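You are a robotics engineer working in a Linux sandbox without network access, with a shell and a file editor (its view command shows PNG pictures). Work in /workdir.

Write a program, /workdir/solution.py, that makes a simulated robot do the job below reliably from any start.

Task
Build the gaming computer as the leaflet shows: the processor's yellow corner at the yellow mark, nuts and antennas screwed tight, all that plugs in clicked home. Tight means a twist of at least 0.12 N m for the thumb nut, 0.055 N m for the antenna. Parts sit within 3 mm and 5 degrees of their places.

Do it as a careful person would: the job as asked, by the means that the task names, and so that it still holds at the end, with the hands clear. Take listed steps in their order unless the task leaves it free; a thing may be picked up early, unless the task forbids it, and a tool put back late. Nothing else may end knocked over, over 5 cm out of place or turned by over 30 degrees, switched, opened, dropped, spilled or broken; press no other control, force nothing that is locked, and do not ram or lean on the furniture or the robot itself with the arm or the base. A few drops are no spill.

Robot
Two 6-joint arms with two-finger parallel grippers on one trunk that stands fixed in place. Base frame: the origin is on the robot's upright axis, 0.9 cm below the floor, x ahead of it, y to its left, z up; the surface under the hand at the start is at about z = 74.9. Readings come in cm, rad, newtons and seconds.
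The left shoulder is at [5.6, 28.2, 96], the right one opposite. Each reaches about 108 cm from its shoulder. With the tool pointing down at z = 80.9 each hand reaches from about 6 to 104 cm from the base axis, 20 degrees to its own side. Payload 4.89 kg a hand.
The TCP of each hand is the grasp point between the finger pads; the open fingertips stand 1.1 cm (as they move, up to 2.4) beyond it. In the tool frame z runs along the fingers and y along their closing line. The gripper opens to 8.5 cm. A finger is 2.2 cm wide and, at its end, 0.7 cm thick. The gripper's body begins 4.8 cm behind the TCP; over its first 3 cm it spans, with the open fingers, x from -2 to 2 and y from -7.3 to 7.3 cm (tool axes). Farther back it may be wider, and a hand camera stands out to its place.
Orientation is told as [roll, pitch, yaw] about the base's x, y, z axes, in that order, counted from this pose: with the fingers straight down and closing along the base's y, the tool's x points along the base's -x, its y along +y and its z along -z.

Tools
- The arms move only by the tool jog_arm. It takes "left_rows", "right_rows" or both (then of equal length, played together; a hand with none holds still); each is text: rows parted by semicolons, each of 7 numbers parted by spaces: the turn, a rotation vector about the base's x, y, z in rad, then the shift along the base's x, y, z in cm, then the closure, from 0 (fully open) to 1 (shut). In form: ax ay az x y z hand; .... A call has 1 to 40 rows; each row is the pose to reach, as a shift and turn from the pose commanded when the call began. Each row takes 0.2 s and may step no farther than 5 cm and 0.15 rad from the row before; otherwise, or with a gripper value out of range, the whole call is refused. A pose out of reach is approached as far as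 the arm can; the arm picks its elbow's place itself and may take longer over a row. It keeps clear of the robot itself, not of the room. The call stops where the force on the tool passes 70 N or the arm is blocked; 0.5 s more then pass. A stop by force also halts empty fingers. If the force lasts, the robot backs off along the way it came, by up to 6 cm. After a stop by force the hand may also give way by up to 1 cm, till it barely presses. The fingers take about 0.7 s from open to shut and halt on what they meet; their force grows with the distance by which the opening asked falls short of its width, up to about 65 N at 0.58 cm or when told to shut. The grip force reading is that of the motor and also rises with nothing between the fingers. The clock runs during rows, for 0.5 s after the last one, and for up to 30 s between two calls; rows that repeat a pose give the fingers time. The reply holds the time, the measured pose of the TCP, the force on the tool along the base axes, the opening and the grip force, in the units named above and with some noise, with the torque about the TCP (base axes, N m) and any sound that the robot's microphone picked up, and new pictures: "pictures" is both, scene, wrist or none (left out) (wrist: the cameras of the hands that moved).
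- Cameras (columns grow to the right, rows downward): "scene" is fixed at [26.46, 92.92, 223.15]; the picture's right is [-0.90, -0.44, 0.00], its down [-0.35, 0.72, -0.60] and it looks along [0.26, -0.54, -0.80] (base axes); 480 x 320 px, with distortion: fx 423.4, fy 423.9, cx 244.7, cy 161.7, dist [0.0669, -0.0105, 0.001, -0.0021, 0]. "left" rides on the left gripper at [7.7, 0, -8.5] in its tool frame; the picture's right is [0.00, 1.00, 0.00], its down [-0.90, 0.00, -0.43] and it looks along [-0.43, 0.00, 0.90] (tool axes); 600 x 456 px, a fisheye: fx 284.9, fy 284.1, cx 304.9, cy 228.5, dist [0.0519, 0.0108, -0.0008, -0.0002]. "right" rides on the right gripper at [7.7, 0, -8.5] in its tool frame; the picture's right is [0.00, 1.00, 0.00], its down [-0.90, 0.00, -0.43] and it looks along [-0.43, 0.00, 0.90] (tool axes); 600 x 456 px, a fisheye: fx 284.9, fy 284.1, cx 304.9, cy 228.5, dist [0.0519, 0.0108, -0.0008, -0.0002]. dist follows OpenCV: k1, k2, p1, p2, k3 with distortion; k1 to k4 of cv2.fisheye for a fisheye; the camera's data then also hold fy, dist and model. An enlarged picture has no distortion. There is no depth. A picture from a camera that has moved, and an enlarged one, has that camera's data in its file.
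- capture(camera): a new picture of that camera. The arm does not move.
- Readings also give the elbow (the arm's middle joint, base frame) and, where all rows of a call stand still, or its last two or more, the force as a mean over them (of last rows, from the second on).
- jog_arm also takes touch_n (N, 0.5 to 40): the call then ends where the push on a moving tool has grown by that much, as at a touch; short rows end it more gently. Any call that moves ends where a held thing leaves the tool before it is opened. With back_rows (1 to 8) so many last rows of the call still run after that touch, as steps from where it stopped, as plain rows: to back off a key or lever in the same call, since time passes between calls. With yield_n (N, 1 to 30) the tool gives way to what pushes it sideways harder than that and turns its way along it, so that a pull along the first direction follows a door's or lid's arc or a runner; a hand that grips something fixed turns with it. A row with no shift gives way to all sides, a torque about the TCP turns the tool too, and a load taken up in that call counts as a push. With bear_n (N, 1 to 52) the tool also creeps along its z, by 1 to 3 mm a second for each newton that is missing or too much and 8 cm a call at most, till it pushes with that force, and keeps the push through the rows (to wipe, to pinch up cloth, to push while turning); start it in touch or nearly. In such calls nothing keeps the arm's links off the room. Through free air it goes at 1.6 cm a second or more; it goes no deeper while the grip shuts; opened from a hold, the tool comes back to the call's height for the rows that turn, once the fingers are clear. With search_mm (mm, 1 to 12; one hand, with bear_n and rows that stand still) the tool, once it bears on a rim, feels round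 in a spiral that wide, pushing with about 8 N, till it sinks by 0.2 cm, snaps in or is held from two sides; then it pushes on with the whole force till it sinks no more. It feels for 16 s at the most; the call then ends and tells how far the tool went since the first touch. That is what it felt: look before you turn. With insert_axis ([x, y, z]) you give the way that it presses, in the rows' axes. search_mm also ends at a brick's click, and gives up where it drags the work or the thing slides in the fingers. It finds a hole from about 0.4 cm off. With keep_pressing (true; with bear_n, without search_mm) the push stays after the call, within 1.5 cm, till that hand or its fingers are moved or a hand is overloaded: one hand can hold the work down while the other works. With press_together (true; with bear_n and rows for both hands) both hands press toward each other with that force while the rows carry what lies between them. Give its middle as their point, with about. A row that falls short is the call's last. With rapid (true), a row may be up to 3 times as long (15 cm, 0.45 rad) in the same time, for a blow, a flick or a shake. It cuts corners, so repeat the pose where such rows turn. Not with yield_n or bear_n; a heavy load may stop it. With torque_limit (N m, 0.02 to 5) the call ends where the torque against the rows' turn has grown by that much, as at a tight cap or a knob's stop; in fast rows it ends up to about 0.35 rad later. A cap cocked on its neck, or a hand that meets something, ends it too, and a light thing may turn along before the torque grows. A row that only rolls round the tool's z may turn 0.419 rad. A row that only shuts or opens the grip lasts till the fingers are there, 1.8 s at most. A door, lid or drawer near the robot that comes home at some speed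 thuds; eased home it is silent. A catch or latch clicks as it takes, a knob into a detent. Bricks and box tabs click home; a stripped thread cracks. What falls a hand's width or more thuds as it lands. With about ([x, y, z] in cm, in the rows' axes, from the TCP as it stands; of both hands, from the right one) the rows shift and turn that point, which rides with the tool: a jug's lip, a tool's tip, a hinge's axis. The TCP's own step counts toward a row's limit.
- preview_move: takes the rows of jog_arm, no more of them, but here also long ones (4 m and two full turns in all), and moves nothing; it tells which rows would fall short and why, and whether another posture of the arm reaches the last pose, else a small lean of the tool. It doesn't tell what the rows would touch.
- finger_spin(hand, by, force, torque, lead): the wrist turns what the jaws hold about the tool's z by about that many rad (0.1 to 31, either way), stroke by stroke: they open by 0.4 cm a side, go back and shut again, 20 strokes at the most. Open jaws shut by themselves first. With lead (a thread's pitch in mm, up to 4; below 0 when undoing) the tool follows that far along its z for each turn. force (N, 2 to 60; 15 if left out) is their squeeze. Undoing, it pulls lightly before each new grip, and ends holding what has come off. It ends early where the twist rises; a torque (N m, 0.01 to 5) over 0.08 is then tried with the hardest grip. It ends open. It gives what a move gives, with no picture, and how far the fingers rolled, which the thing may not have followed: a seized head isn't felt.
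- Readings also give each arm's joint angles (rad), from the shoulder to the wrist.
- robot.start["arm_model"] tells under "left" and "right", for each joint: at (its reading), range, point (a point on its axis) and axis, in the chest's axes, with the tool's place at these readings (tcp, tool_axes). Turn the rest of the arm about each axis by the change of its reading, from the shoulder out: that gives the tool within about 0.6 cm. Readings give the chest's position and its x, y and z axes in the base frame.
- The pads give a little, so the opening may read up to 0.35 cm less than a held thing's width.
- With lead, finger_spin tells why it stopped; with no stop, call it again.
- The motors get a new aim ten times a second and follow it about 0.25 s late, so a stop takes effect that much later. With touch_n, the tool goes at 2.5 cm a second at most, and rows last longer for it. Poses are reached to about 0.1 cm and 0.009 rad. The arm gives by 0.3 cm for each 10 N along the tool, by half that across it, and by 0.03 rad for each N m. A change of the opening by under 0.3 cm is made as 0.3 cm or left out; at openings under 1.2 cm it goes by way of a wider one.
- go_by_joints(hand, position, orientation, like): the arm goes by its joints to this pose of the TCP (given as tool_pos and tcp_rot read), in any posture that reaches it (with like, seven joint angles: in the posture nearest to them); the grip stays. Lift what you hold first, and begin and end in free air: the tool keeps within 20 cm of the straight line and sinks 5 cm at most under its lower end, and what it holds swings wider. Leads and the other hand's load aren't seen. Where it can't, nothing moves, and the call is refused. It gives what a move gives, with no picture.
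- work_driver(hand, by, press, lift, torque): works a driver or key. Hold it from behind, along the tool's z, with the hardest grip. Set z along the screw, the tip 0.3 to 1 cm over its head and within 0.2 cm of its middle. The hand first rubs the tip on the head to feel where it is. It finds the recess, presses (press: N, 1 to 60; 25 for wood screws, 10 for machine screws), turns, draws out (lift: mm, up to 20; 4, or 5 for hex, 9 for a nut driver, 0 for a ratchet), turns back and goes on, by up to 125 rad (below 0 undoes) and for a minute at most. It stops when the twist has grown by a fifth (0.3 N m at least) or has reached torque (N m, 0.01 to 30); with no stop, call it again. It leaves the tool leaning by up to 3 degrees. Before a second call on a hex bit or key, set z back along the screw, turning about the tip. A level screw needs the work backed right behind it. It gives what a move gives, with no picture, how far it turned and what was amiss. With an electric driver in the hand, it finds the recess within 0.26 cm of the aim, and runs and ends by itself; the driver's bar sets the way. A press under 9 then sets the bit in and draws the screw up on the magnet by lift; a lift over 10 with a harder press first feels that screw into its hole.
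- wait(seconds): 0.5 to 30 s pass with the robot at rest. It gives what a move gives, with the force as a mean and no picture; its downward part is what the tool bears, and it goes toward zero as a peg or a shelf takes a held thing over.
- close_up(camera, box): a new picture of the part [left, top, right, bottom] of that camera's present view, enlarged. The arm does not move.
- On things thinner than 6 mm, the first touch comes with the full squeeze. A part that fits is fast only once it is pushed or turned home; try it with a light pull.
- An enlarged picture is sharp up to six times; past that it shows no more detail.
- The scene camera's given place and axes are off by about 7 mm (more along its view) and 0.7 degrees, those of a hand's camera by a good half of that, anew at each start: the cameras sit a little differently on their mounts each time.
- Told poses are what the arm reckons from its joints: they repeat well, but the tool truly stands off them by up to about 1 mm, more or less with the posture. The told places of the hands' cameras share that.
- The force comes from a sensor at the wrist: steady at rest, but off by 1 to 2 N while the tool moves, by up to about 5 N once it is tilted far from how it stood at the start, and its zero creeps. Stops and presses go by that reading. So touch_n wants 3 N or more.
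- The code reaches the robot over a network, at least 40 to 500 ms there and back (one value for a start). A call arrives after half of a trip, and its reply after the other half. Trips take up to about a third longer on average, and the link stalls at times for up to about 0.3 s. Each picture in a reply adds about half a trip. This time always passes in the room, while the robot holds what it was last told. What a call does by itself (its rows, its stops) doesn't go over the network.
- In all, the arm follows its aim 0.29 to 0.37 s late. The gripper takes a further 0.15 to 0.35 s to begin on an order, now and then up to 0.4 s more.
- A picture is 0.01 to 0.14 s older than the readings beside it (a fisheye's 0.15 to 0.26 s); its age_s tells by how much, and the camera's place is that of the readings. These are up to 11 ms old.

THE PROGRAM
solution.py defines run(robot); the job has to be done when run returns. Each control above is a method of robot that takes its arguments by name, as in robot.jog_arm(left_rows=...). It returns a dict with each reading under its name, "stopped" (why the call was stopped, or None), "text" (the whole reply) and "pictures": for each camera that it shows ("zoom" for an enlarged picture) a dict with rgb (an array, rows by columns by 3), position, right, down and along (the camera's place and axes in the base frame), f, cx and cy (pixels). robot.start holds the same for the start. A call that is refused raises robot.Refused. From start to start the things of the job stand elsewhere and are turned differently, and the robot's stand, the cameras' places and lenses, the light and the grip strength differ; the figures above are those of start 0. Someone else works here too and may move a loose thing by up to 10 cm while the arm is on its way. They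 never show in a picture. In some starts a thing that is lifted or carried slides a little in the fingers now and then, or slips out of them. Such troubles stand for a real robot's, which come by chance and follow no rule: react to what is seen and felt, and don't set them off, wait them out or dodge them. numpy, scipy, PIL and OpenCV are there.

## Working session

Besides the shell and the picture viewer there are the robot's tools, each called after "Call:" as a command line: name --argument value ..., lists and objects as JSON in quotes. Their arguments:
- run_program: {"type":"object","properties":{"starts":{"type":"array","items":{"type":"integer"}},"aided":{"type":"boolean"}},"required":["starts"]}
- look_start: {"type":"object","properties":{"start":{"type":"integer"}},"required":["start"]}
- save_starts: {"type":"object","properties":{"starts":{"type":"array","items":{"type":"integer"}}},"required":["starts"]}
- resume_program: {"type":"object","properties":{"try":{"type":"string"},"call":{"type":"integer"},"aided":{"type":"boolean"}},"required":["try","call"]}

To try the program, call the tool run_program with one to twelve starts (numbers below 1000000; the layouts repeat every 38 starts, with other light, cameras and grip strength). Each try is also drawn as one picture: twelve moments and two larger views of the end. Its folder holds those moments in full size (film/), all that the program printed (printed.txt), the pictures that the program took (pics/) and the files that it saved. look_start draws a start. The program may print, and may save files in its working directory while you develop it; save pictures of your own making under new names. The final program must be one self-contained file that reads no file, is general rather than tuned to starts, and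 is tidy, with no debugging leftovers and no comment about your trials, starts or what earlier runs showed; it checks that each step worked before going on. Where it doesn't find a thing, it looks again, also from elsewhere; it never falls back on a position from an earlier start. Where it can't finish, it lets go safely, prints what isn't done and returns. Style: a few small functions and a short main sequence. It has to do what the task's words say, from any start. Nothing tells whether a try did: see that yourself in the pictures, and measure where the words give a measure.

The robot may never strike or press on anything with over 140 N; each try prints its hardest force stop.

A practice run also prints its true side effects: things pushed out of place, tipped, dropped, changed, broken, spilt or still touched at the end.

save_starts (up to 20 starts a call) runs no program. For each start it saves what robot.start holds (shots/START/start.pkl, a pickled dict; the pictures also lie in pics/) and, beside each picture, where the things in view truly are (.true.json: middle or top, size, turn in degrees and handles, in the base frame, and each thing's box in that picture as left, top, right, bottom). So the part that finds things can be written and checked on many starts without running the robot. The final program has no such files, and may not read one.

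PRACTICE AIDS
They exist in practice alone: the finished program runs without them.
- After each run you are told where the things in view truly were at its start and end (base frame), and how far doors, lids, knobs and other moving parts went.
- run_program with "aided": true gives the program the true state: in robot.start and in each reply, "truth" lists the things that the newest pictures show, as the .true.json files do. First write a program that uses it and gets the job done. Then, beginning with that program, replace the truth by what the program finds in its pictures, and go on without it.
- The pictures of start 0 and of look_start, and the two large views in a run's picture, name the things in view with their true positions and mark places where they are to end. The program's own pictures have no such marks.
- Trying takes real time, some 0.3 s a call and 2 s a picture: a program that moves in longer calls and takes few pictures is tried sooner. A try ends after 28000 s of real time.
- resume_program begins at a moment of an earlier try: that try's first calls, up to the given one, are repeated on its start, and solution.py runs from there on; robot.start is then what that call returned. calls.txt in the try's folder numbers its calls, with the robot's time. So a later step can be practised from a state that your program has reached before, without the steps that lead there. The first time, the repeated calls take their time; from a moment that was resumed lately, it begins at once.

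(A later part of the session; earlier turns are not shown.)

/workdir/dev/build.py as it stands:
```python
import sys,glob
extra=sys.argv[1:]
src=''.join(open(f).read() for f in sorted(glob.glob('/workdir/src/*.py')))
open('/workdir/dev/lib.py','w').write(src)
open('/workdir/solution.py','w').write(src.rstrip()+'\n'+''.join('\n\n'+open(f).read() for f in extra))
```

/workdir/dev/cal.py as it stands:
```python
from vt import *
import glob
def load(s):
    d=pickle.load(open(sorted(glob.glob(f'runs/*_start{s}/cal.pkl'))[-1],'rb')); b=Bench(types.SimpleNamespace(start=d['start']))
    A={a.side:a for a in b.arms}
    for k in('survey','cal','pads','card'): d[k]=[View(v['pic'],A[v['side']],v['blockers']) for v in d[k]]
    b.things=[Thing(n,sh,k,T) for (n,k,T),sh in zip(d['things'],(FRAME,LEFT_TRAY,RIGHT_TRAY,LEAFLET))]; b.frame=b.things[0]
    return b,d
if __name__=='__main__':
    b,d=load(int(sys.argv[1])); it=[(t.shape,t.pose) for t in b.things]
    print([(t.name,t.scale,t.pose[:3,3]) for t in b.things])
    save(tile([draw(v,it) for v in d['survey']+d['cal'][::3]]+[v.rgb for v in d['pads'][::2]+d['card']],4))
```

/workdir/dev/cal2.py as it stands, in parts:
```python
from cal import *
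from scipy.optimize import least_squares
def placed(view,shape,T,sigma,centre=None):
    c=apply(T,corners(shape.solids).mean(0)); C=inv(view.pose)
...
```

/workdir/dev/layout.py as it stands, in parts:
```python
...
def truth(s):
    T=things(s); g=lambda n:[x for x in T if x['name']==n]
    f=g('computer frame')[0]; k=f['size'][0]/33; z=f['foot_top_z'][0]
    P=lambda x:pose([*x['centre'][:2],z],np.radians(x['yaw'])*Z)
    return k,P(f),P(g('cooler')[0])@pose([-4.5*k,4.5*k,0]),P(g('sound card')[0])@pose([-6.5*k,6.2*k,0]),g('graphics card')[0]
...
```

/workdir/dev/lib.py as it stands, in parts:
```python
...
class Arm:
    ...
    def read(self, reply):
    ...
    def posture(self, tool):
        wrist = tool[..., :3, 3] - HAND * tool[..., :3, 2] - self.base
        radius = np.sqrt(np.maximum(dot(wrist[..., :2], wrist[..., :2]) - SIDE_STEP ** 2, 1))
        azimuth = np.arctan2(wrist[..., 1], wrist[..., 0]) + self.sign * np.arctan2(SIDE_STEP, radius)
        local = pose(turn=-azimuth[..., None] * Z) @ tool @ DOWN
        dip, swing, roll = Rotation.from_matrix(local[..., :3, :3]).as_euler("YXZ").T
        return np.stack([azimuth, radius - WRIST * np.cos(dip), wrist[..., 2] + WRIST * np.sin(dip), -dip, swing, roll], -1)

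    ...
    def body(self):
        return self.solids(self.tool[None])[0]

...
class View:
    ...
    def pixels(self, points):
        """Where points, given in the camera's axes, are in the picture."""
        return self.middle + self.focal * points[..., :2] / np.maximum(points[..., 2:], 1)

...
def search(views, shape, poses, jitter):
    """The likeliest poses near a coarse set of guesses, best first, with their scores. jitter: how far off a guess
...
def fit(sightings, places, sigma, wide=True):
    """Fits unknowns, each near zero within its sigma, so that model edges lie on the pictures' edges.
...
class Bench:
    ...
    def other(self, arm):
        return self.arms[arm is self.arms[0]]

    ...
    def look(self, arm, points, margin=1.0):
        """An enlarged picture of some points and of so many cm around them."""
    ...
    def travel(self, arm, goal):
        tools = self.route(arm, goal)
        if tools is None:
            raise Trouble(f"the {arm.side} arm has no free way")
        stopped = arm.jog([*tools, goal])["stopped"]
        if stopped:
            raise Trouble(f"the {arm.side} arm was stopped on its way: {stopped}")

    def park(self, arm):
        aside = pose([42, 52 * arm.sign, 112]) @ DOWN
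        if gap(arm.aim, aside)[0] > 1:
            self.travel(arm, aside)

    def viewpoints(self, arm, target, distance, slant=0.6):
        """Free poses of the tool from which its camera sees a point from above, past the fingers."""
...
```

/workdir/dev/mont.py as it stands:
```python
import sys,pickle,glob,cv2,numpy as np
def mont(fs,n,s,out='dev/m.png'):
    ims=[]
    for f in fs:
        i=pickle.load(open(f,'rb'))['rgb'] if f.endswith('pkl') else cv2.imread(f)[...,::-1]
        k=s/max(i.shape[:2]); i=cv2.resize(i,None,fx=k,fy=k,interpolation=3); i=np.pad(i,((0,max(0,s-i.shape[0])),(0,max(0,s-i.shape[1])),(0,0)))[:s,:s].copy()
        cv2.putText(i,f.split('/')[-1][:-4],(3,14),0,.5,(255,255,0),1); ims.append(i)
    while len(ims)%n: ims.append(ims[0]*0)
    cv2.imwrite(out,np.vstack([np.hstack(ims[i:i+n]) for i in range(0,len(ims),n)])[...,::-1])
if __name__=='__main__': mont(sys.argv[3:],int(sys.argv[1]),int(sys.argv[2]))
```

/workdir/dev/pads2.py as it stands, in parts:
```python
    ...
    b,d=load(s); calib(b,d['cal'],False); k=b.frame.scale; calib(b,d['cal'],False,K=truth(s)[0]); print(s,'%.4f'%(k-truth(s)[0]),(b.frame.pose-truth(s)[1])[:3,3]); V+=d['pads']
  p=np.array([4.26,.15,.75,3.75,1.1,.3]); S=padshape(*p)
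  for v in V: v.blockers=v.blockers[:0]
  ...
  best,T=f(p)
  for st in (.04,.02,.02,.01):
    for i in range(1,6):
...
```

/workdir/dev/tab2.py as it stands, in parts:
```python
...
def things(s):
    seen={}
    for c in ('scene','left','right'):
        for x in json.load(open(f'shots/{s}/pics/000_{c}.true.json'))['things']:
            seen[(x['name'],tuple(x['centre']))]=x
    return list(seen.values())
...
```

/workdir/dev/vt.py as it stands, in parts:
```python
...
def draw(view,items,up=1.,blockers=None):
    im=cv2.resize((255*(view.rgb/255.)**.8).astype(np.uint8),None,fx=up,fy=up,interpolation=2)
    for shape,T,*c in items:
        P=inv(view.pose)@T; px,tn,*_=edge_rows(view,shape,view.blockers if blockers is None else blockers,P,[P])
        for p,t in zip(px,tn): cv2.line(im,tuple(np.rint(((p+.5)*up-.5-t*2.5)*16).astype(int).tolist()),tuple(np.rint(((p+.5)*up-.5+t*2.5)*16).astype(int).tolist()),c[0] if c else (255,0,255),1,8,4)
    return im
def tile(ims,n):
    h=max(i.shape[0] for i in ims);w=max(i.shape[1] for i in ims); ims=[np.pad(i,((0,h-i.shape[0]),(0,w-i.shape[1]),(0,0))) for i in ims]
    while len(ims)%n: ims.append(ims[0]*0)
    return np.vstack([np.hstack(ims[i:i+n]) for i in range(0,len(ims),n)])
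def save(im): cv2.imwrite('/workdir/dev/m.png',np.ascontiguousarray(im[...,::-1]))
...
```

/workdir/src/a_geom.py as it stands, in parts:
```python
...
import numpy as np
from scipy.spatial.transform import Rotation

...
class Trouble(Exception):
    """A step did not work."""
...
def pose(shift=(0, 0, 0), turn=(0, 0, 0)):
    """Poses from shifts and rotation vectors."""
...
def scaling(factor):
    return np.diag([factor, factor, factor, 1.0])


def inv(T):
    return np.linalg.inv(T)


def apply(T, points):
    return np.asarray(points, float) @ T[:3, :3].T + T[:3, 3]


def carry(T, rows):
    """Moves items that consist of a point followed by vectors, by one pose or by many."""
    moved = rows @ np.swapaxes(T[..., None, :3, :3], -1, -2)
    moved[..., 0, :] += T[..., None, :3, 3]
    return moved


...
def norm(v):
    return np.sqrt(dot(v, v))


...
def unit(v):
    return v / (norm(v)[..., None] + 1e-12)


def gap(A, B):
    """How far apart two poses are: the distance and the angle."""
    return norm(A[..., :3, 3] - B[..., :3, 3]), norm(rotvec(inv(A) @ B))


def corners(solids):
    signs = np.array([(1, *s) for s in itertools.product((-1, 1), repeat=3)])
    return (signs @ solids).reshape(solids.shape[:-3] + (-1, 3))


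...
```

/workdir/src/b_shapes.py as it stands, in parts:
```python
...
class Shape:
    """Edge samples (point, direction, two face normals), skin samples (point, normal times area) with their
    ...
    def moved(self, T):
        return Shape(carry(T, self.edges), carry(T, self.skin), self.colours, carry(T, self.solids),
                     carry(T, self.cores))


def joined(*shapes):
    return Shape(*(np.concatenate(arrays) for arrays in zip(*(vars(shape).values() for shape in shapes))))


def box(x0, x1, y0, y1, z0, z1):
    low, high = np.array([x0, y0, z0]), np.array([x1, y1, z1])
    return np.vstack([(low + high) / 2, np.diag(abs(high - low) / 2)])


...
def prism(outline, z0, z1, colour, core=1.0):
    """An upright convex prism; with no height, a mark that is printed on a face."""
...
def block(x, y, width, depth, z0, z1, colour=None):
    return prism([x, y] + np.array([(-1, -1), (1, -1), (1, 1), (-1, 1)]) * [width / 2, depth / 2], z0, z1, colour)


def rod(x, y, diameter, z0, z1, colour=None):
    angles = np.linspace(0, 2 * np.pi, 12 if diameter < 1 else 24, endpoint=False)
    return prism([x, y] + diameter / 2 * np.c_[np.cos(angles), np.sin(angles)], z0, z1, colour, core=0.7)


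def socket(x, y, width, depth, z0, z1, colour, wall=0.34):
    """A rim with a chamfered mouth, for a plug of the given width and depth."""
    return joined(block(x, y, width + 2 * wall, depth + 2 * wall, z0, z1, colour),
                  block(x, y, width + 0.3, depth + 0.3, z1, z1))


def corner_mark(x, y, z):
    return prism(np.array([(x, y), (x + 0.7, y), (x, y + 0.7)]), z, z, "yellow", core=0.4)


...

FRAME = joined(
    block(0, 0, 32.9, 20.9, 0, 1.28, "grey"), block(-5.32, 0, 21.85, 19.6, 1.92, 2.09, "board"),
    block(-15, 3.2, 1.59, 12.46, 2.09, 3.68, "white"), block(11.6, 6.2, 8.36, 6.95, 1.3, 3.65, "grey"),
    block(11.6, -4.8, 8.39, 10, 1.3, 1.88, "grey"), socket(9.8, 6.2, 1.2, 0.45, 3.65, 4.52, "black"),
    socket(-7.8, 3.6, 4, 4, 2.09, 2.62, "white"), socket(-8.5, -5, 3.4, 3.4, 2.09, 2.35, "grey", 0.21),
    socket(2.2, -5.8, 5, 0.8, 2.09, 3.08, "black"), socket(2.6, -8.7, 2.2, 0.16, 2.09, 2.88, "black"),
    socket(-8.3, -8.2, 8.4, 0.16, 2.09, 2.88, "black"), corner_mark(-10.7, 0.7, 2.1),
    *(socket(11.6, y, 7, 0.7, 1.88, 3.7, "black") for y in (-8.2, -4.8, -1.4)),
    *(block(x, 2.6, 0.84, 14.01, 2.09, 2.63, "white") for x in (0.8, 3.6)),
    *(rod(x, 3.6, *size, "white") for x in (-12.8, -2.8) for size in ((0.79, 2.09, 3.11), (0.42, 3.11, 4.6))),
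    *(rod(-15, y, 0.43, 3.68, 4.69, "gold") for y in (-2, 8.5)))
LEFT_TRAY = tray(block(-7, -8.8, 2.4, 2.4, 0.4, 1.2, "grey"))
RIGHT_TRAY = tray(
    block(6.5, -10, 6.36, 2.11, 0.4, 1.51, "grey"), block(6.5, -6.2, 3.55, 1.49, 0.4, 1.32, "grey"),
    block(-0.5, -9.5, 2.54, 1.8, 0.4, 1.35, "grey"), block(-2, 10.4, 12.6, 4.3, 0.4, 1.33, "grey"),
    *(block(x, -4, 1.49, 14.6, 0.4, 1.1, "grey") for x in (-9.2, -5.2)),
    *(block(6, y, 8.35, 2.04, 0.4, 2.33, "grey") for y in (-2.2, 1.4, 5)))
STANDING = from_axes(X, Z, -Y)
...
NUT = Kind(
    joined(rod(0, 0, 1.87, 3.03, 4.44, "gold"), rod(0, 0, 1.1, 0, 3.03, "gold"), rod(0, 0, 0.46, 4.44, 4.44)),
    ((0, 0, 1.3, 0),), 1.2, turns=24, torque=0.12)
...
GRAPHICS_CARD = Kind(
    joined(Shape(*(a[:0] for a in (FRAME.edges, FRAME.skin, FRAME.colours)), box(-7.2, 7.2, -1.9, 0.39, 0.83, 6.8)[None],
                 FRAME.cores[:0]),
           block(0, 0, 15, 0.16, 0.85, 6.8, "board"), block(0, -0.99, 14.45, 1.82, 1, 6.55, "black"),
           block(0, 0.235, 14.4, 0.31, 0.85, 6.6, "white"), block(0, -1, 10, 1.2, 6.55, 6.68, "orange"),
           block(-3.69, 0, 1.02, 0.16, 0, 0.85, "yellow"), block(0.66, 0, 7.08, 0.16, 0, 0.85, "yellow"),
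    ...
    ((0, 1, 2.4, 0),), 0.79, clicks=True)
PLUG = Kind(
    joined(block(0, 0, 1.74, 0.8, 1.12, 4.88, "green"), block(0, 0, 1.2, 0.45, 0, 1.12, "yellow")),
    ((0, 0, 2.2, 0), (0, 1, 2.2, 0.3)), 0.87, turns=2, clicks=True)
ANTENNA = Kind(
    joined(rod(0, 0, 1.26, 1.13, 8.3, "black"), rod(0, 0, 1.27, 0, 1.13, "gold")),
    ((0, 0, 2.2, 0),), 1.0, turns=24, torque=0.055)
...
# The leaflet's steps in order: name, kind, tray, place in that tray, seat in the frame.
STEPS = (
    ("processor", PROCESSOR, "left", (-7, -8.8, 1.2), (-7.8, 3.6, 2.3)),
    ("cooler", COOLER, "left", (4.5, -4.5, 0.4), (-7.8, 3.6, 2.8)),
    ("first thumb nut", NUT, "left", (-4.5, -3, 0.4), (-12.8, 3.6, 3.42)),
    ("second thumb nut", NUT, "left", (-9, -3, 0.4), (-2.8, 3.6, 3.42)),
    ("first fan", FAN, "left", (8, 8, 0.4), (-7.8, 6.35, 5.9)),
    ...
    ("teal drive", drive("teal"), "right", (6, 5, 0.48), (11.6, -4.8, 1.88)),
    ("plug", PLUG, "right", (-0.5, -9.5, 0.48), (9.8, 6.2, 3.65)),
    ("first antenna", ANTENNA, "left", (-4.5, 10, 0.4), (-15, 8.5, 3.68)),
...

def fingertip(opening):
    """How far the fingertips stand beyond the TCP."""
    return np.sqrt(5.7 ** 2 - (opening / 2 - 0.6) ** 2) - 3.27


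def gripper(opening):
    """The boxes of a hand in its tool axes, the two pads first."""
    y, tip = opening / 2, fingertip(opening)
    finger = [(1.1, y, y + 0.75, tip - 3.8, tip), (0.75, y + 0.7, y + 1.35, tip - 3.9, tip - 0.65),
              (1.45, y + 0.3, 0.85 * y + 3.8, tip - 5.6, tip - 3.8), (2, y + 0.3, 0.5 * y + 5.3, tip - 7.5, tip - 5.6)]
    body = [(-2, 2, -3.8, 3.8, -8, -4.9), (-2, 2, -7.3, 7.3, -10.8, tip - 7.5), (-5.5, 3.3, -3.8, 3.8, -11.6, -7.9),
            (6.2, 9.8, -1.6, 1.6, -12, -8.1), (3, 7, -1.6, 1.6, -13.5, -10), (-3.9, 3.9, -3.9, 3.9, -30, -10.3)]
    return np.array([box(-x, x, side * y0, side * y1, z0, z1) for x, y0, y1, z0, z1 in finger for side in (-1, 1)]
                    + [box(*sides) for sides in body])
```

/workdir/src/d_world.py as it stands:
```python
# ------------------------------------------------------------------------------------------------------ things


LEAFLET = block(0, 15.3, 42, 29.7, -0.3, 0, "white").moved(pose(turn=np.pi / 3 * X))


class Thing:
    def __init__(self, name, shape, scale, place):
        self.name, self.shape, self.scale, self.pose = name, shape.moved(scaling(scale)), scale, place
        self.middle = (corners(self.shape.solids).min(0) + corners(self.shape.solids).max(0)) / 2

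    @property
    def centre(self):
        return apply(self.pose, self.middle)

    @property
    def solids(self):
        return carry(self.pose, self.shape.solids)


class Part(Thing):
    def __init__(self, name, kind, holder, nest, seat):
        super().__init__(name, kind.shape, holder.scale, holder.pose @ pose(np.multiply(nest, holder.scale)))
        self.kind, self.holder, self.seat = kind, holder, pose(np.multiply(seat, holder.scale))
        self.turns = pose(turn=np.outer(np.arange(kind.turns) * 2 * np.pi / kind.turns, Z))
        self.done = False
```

View /workdir/dev/m.png

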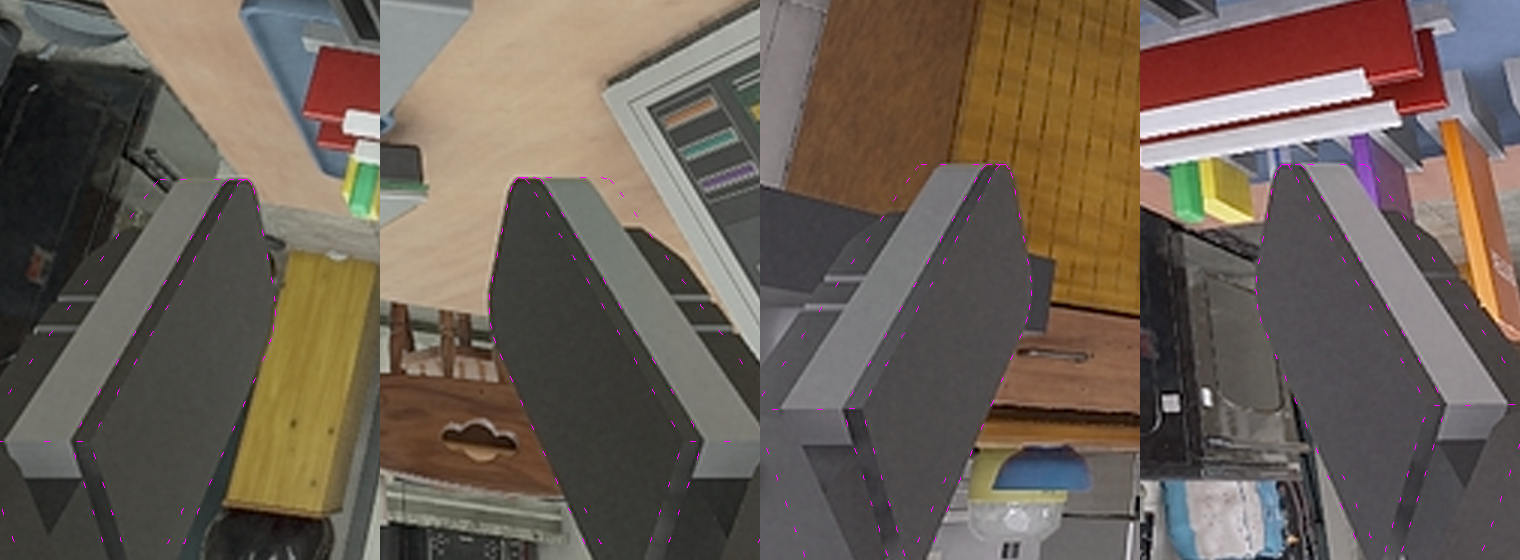

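```bash
cd /workdir && python - <<'E'
p='src/b_shapes.py'; s=open(p).read()
a=s.index('FRAME = joined('); b=s.index('LEFT_TRAY =')
s=s[:a]+'''FRAME = joined(
    block(0, 0, 32.9, 20.9, 0.8, 1.2, "grey"), block(-5.32, 0, 21.85, 19.6, 1.84, 2, "board"),
    block(-15, 3.2, 1.59, 12.46, 2, 3.6, "white"), block(11.6, 6.2, 8.36, 6.95, 1.2, 3.58, "grey"),
    block(11.6, -4.8, 8.39, 10, 1.2, 1.8, "grey"), socket(9.8, 6.2, 1.2, 0.45, 3.58, 4.43, "black"),
    socket(-7.8, 3.6, 4, 4, 2, 2.53, "white"), socket(-8.5, -5, 3.4, 3.4, 2, 2.27, "grey", 0.21),
    socket(2.2, -5.8, 5, 0.8, 2, 3, "black"), socket(2.6, -8.7, 2.2, 0.16, 2, 2.8, "black"),
    socket(-8.3, -8.2, 8.4, 0.16, 2, 2.8, "black"), corner_mark(-10.7, 0.7, 2.01),
    *(socket(11.6, y, 7, 0.7, 1.8, 3.61, "black") for y in (-8.2, -4.8, -1.4)),
    *(block(x, 2.6, 0.84, 14, 2, 2.55, "white") for x in (0.8, 3.6)),
    *(rod(x, 3.6, *size, "white") for x in (-12.8, -2.8) for size in ((0.79, 2, 3.02), (0.42, 3.02, 4.55))),
    *(rod(-15, y, 0.43, 3.6, 4.6, "gold") for y in (-2, 8.5)))
'''+s[b:]
s=s.replace('''def corner_mark''','''def hull(*sides):
    """A box for the jaws to take that has no edges of its own."""
    return Shape(np.zeros((0, 4, 3)), np.zeros((0, 2, 3)), np.zeros(0, "U8"), box(*sides)[None], np.zeros((0, 4, 3)))


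def corner_mark''')
import re
s=re.sub(r'Shape\(\*\(a\[:0\] for a in \(FRAME.edges, FRAME.skin, FRAME.colours\)\), box\((.*?)\)\[None\],\s+FRAME.cores\[:0\]\)',r'hull(\1)',s)
s=s.replace('rod(0, 0, 1.87, 3.03, 4.44, "gold"), rod(0, 0, 1.1, 0, 3.03, "gold"), rod(0, 0, 0.46, 4.44, 4.44)','rod(0, 0, 1.88, 3, 4.4, "gold"), rod(0, 0, 1.1, 0, 3, "gold"), rod(0, 0, 0.46, 4.4, 4.4)')
a=s.index('STEPS = ('); b=s.index('def fingertip')
t=s[a:b].replace('0.48','0.45').replace('2.09','2').replace('1.88','1.8').replace('3.68','3.6').replace('3.65','3.6').replace('2.3))','2.2))').replace('2.8))','2.7))').replace('3.42','3.32').replace('5.9','5.8').replace('2.15','2.05').replace('0.45), (11.6','0.4), (11.6').replace('"plug", PLUG','"flash key", FLASH_KEY')
s=(s[:a]+t+s[b:]).replace('PLUG = Kind','FLASH_KEY = Kind')
open(p,'w').write(s)
E
python dev/build.py dev/x_cal.py; sed -i 's/p=np.array(\[4.26,.15,.75,3.75,1.1,.3\])/p=np.array([4.26,.14,.65,3.72,1.1,.45])/; s/(.04,.02,.02,.01)/(.02,.01)/' dev/pads2.py; python dev/pads2.py | tail -3
python dev/mont.py 5 420 runs/009_start0/ant_02[78].pkl runs/009_start0/ant_pre_025.pkl runs/009_start0/nut_022.pkl runs/009_start0/nut_own_021.pkl runs/009_start0/{ant_own_026,cpu_own_001,cooler_own_006,fan_own_011,hs_own_016,mem_own_031,plug_own_046,drv_own_051,gpu_own_056,fan_012}.pkl
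```

```text
[4.26 0.14 0.65 3.72 1.1  0.49] 0.8367690181207885
[4.26 0.15 0.66 3.73 1.1  0.49] 0.8481176469582563
[ 0.04  0.01  0.03 -0.   -0.12 -0.06] [0.05 0.03 0.06 0.14 0.14 0.19]
```

View /workdir/dev/m.png

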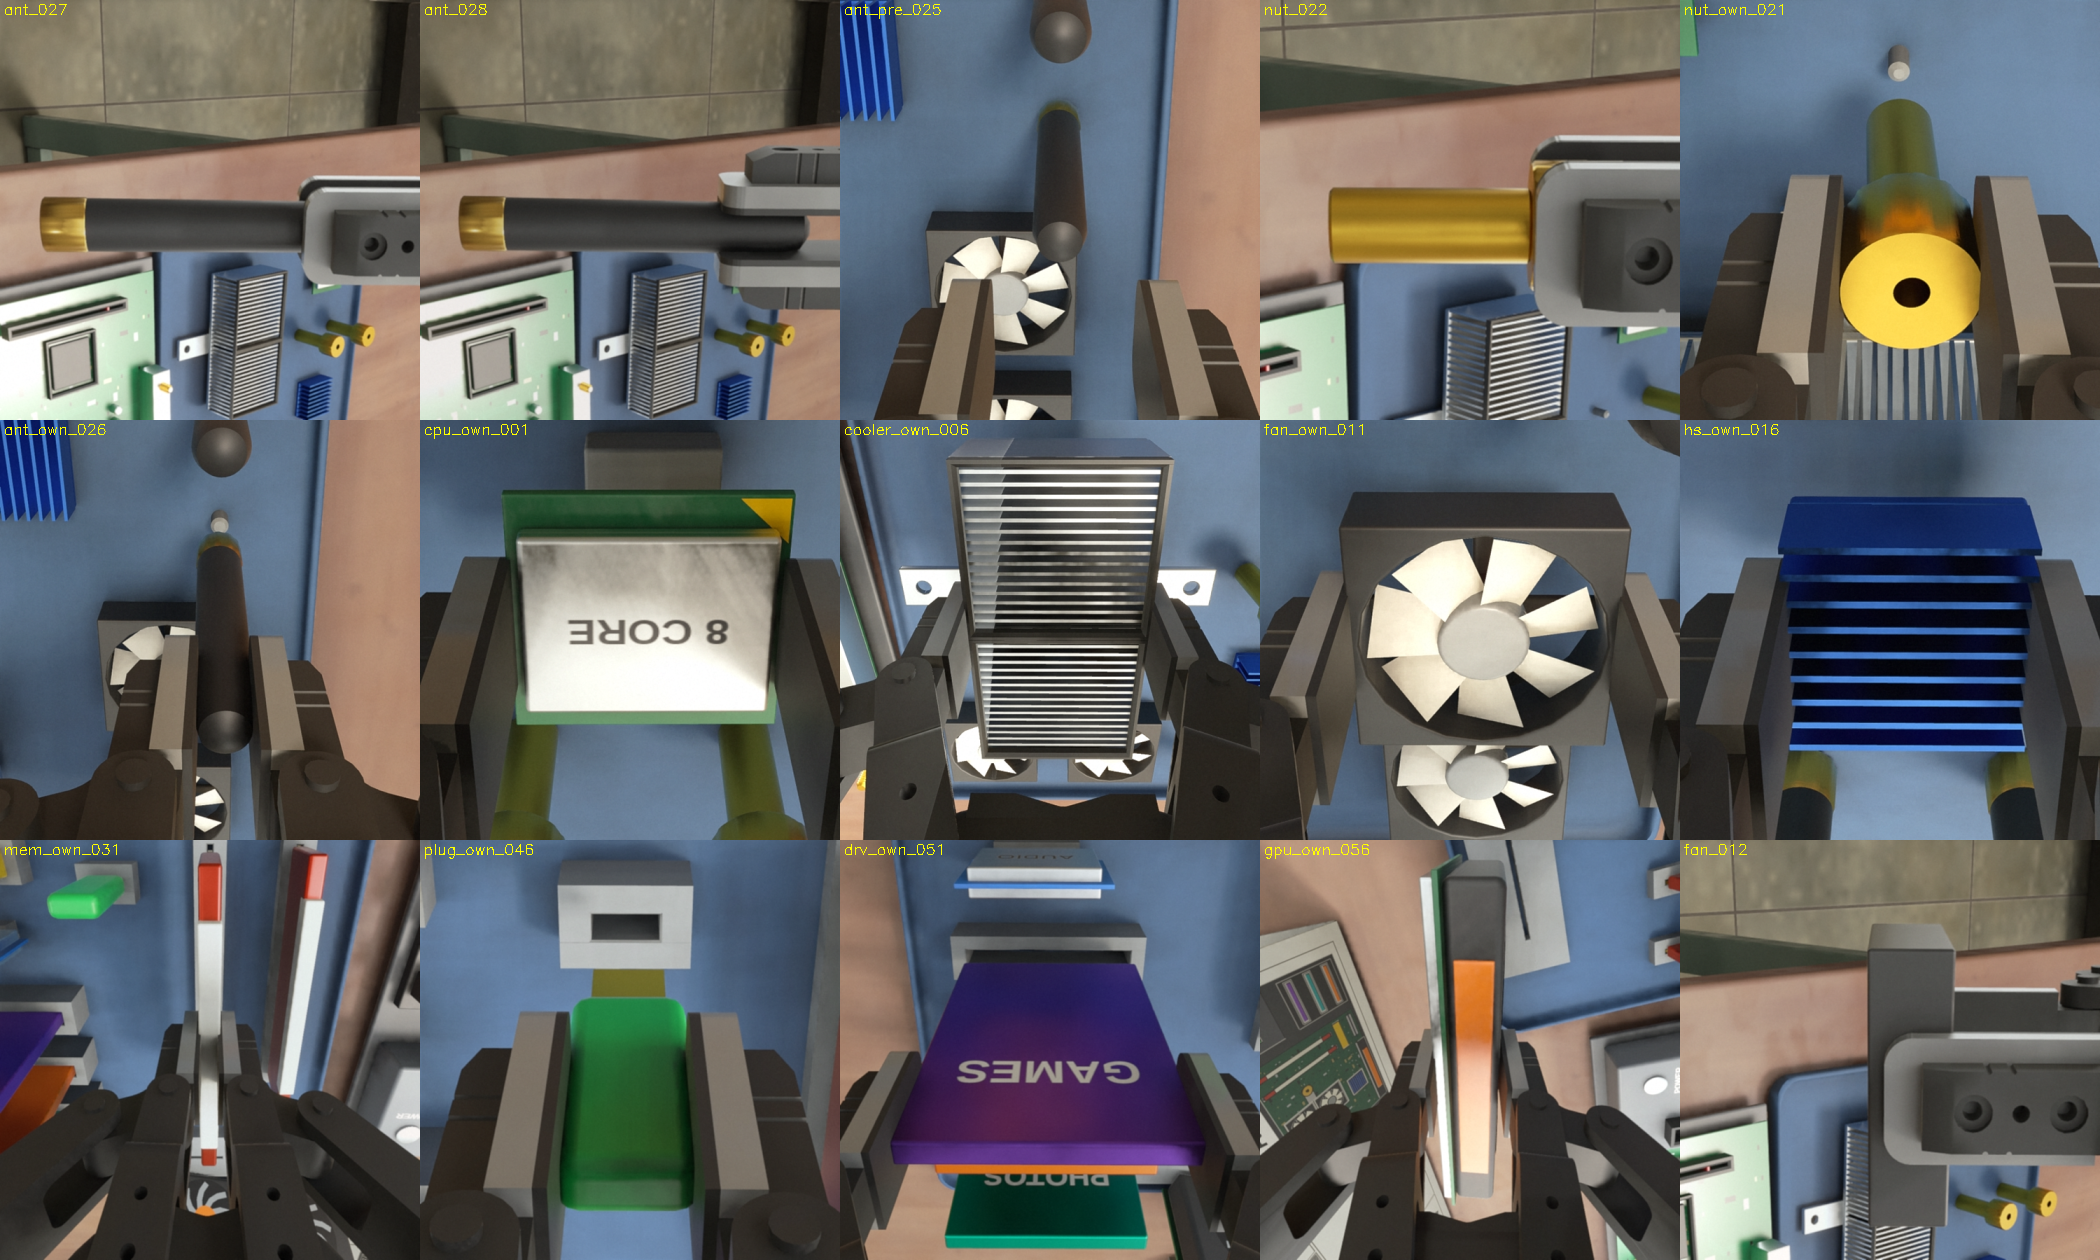

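```bash
cd /workdir && python - <<'E'
p='src/b_shapes.py'; s=open(p).read()
s=s.replace('''def gripper(opening):''','''def open_pads():
    """The two pads of the open hand as its camera sees them, in tool axes."""
    angles, tip = np.linspace(0, np.pi / 2, 5), fingertip(8.5)
    corner = [0.61, tip - 0.49] + 0.49 * np.c_[np.cos(angles), np.sin(angles)]
    outline = np.vstack([(-1.1, tip - 3.73), (1.1, tip - 3.73), corner, corner[::-1] * [-1, 1]])
    pad = joined(prism(outline, 4.26, 4.41, None, 0.9), prism(outline, 4.41, 4.92, None, 0.9)).moved(STANDING)
    return joined(pad, pad.moved(pose(turn=np.pi * Z)))


def gripper(opening):''')
s=s.replace('joined(rod(0, 0, 1.26, 1.13, 8.3, "black"), rod(0, 0, 1.27, 0, 1.13, "gold"))','joined(rod(0, 0, 1.26, 1.13, 8.3, "black"), rod(0, 0, 1.3, 0, 1.13, "gold"), hull(-0.3, 0.3, -0.3, 0.3, 8.3, 8.7))')
open(p,'w').write(s)
p='src/a_geom.py'; s=open(p).read()
s=s.replace("from scipy.spatial","from scipy.optimize import least_squares\nfrom scipy.spatial")
open(p,'w').write(s)
p='src/d_world.py'; s=open(p).read()
s=s.replace('''

class Part''','''
    @property
    def cores(self):
        return carry(self.pose, self.shape.cores)


class Part''')
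open(p,'w').write(s)
E
cat > src/h_survey.py <<'E'
# ------------------------------------------------------------------------------------------------------ survey

FACING = np.arange(-0.75, 0.76, 0.15) - np.pi / 2


def upright(xs, ys, zs, yaws):
    """Upright poses on a grid of places and turns."""
    rows = np.array(np.meshgrid(xs, ys, zs, yaws)).reshape(4, -1).T
    return pose(rows[:, :3], rows[:, 3:] * Z)


def placed(views, shape, guess, sigma, blockers=np.zeros((0, 4, 3)), axes=None):
    """The pose near a guess at which a shape fits the pictures, and the share of its edges that they show.

    sigma: how far it may have shifted along and turned about the axes, by default the base's at its middle."""
    axes = pose(apply(guess, corners(shape.solids).mean(0))) if axes is None else axes
    cameras, local = inv(np.array([view.pose for view in views])), inv(axes) @ guess
    x, share = fit([(view, shape, np.concatenate([view.blockers, blockers])) for view in views],
                   lambda x: cameras @ axes @ pose(x[:3], x[3:]) @ local, np.array(sigma))
    return axes @ pose(x[:3], x[3:]) @ local, share


def found(name, views, shape, guesses, jitter):
    """The thing at the best of some coarse guesses."""
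    poses, scores = search(views, shape, guesses, jitter)
    if scores[0] < 0.9:
        raise Trouble(f"the {name} is not to be seen")
    scale = norm(poses[0, :3, 0])
    return Thing(name, shape, scale, poses[0] @ scaling(1 / scale))


def spread_out(bench, arm, target, distances):
    """Viewpoints at these distances that differ as much as they can."""
    chosen = [arm.aim]
    for distance in distances:
        tools = bench.viewpoints(arm, target, distance)
        if len(tools):
            apart = [np.minimum(gap(tools, T)[1], 1.3) + gap(tools @ arm.mount, T @ arm.mount)[0] / 25 for T in chosen]
            chosen.append(tools[np.min(apart, 0).argmax()])
    return sorted(chosen[1:], key=lambda tool: arm.posture(tool)[5])


def adjust(bench, frame_views, pad_views, sigma):
    """Finds where the cameras truly sit, and the frame's pose and size, from pictures of it and of the pads."""
    frame, pads = bench.frame, open_pads()
    marks, pad_marks = corners(FRAME.solids)[::7], corners(pads.solids)

    def rays(view, shape, guess, points):
        place, share = placed([view], shape, guess, sigma, axes=view.pose if shape is pads else None)
        return unit(apply(inv(view.pose) @ place, points)), 500 * (share > 0.5)

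    seen = [rays(view, frame.shape, frame.pose, marks * frame.scale) for view in frame_views]
    seen += [rays(view, pads, view.tool, pad_marks) for view in pad_views]
    spreads = np.r_[2, 2, 2, 0.1, 0.05, [0.3] * 6, [0.007] * 6, [0.05] * 3 * len(frame_views)]

    def unpack(x):
        lenses = dict(zip(bench.arms, pose(x[5:11].reshape(2, 3), x[11:17].reshape(2, 3))))
        return pose(x[:3]) @ frame.pose @ pose(turn=x[3] * Z), frame.scale + x[4], lenses, x[17:].reshape(-1, 3)

    def misses(x):
        place, scale, lenses, arm_errors = unpack(x * spreads)
        points = [apply(place, marks * scale) + error for error in arm_errors]
        points += [apply(view.tool, pad_marks) for view in pad_views]
        return np.hstack([x] + [np.ravel(unit(apply(inv(view.told @ lenses[view.arm]), where)) - ray) * weight
                                for view, where, (ray, weight) in zip(frame_views + pad_views, points, seen)])

    place, scale, lenses, _ = unpack(least_squares(misses, 0 * spreads, loss="soft_l1", f_scale=1.5).x * spreads)
    bench.frame = Thing("frame", FRAME, scale, place)
    for arm in bench.arms:
        arm.lens = lenses[arm]
    return _, seen


def calibrate(bench):
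    frame_views, pad_views = [], []
    for arm in bench.arms[::-1]:
        bench.park(bench.other(arm))
        for tool in spread_out(bench, arm, bench.frame.centre, (22, 22, 40, 30)):
            bench.travel(arm, tool)
            frame_views.append(bench.look(arm, corners(bench.frame.solids)))
        pad_views.append(bench.look(arm, corners(arm.body[:2])))
        pad_views[-1].blockers = arm.body[:0]
    for sigma in ([0.4, 0.4, 0.5, 0.01, 0.01, 0.01], [0.1, 0.1, 0.1, 0.004, 0.004, 0.004]):
        adjust(bench, frame_views, pad_views, sigma)


def resting(part):
    """The part on each of the sides that it can rest on, with its middle over the origin."""
    turns = pose(turn=np.pi / 2 * np.array([0 * X, X, -X, 2 * X, Y, -Y])) @ pose(-part.middle)
    points = corners(carry(turns, part.shape.solids))
    heights = np.ptp(points[..., 2], axis=1)
    steady = (heights < 2.1 * heights.min()) | (np.arange(6) == 0)
    return (pose(-points[..., 2:].min(1) * Z) @ turns)[steady]


def spot(bench, views, part, middle, radius):
    """The likeliest pose of a part that rests somewhere near a point, and its score."""
    step = np.clip(np.sort(np.ptp(corners(part.shape.solids), axis=0))[1] / 3, 0.8, 1.8)
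    span = np.arange(-radius, radius + step, step)
    guesses = upright(middle[0] + span, middle[1] + span, bench.frame.pose[2, 3] + 0.3, np.arange(24) * np.pi / 12)
    guesses = (guesses[:, None] @ resting(part)).reshape(-1, 4, 4)
    poses, scores = search(views, part.shape, guesses, [step / 2, step / 2, 0.4, 0.1, 0.1, 0.1])
    return poses, scores


E
python dev/build.py; cat > dev/cal3.py <<'E'
from cal import *
ims=[]; out={}
for s in (0,6,1,4,7,10,12,13,14,17,19,22,23,24):
    b,d=load(s); t0=time.time(); k,F,L,R,gc=truth(s)
    for v in d['pads']: v.blockers=v.blockers[:0]
    for sigma in ([0.4, 0.4, 0.5, 0.01, 0.01, 0.01], [0.1, 0.1, 0.1, 0.004, 0.004, 0.004]): D,seen=adjust(b,d['cal'],d['pads'],sigma)
    t1=time.time(); g=Part('g',GRAPHICS_CARD,Thing('r',RIGHT_TRAY,b.frame.scale,R),*STEPS[11][3:])
    P,sc=spot(b,d['card'],g,g.centre,14)
    T,sh=placed(d['card'],g.shape,P[0],[.2,.2,.2,.04,.03,.03]); g.pose=T
    print(s,'%.4f'%(b.frame.scale-k),(b.frame.pose-F)[:3,3],abs(D).max(0),sum(w==0 for r,w in seen),'%.1f %.1f'%(t1-t0,time.time()-t1),'| card',sc[:2],'%.2f'%sh,g.centre-gc['centre'],gc['tilt'],np.degrees(np.arccos(T[2,2])).round(),gc['yaw'],np.degrees(np.arctan2(T[1,0],T[0,0])).round())
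    out[s]=dict(card=T,leaflet=b.things[3].pose,lens=[a.lens for a in b.arms])
    v=d['card'][1]; x,y=v.pixels(apply(inv(v.pose),g.centre)).astype(int).clip(150,450); ims.append(draw(v,[(g.shape,T)])[y-150:y+150,x-150:x+150])
save(tile(ims,5)); pickle.dump(out,open('dev/cards.pk','wb'))
E
python dev/cal3.py
```

```text
Traceback (most recent call last):
  File "/workdir/dev/cal3.py", line 8, in <module>
    P,sc=spot(b,d['card'],g,g.centre,14)
         ~~~~^^^^^^^^^^^^^^^^^^^^^^^^^^^
  File "/workdir/dev/lib.py", line 948, in spot
    poses, scores = search(views, part.shape, guesses, [step / 2, step / 2, 0.4, 0.1, 0.1, 0.1])
                    ~~~~~~^^^^^^^^^^^^^^^^^^^^^^^^^^^^^^^^^^^^^^^^^^^^^^^^^^^^^^^^^^^^^^^^^^^^^^
  File "/workdir/dev/lib.py", line 703, in search
    change = RANDOM.normal(size=poses.shape[:2] + (7,)) * np.multiply(jitter, share)
             ~~~~~~~~~~~~~~~~~~~~~~~~~~~~~~~~~~~~~~~~~~~^~~~~~~~~~~~~~~~~~~~~~~~~~~~
ValueError: operands could not be broadcast together with shapes (60,40,7) (6,) 
```

View /workdir/dev/m.png

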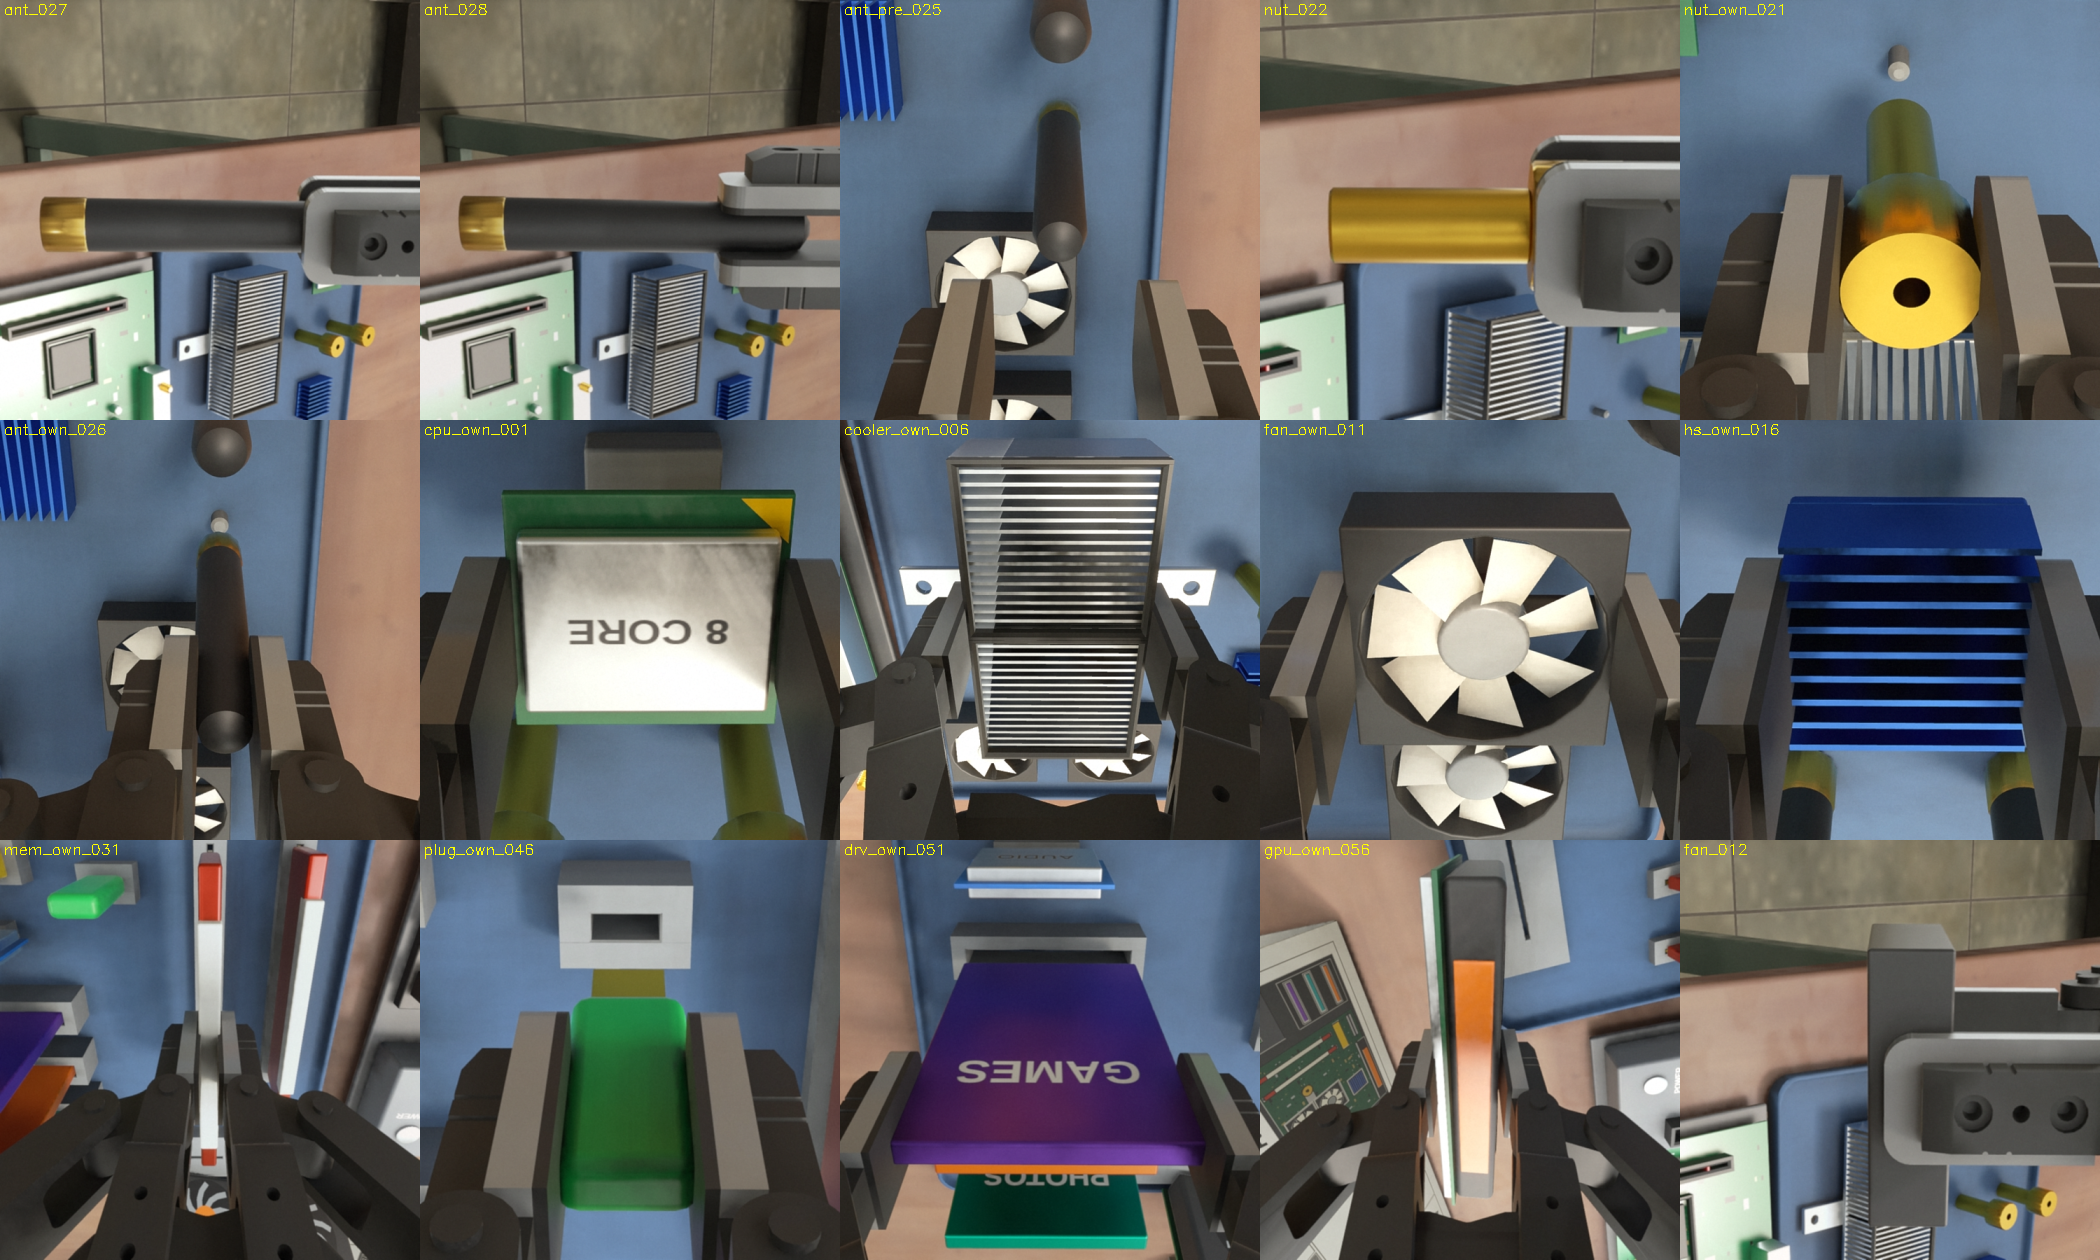

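```bash
cd /workdir && sed -i 's/0.4, 0.1, 0.1, 0.1\])/0.4, 0.1, 0.1, 0.1, 0])/' src/h_survey.py && python dev/build.py && python dev/cal3.py
```

```text
0 0.0004 [ 0.01 -0.   -0.01] [0.07 0.05 0.07] 0 4.0 4.7 | card [1.29 1.25] 0.49 [ 0.49 -1.08  0.11] 7 8.0 -104.0 -104.0
6 -0.0044 [-0.09  0.01  0.07] [0.22 0.07 0.2 ] 0 4.2 4.7 | card [2.02 1.98] 0.65 [ 0.02 -0.07  0.17] 75 76.0 -77.0 -77.0
1 -0.0017 [ 0.11  0.   -0.05] [0.07 0.05 0.11] 0 2.9 4.6 | card [2.02 2.  ] 0.62 [-0.1   0.02  0.23] 84 90.0 -82.0 -82.0
4 -0.0028 [0.   0.02 0.06] [0.06 0.04 0.1 ] 0 2.8 4.7 | card [2.01 1.95] 0.68 [-0.13  0.01  0.09] 90 90.0 80.0 80.0
7 0.0001 [-0.   -0.   -0.07] [0.02 0.05 0.05] 0 2.7 4.6 | card [2.   1.99] 0.63 [-0.06  0.1   0.08] 90 88.0 -83.0 -83.0
10 -0.0036 [ 0.01 -0.06  0.  ] [0.05 0.08 0.05] 0 2.6 4.6 | card [1.71 1.69] 0.46 [ 0.66 -0.06 -0.08] 90 90.0 98.0 -82.0
12 -0.0020 [ 0.   -0.08 -0.03] [0.04 0.1  0.09] 0 2.8 4.7 | card [2.03 2.01] 0.67 [-0.12 -0.18  0.01] 91 91.0 16.0 16.0
13 -0.0045 [-0.03  0.08  0.01] [0.03 0.07 0.05] 0 2.6 4.7 | card [2.23 2.23] 0.64 [-0.09  0.05 -0.11] 90 88.0 -98.0 -98.0
14 -0.0014 [ 0.07 -0.02 -0.02] [0.05 0.02 0.07] 0 3.0 5.0 | card [2.02 2.01] 0.60 [ 0.1   0.02 -0.15] 90 90.0 106.0 107.0
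17 -0.0035 [-0.02  0.   -0.03] [0.12 0.13 0.16] 0 3.0 4.8 | card [1.85 1.84] 0.64 [-0.01 -0.12 -0.03] 90 90.0 84.0 84.0
19 -0.0003 [-0.03  0.06 -0.02] [0.05 0.06 0.04] 0 2.9 4.7 | card [1.95 1.94] 0.59 [-0.01  0.03  0.06] 90 90.0 87.0 87.0
22 -0.0012 [0.02 0.05 0.04] [0.05 0.05 0.05] 0 2.7 4.6 | card [2.26 2.25] 0.60 [-0.05 -0.02  0.07] 90 90.0 -49.0 -49.0
23 -0.0005 [-0.   -0.04  0.03] [0.05 0.02 0.05] 0 2.7 4.5 | card [2.03 2.02] 0.65 [ 0.01  0.27 -0.29] 90 89.0 113.0 113.0
24 -0.0002 [ 0.04 -0.03  0.03] [0.04 0.08 0.06] 0 2.8 4.6 | card [2.25 2.11] 0.62 [-0.06 -0.12 -0.02] 76 75.0 -102.0 -102.0
```

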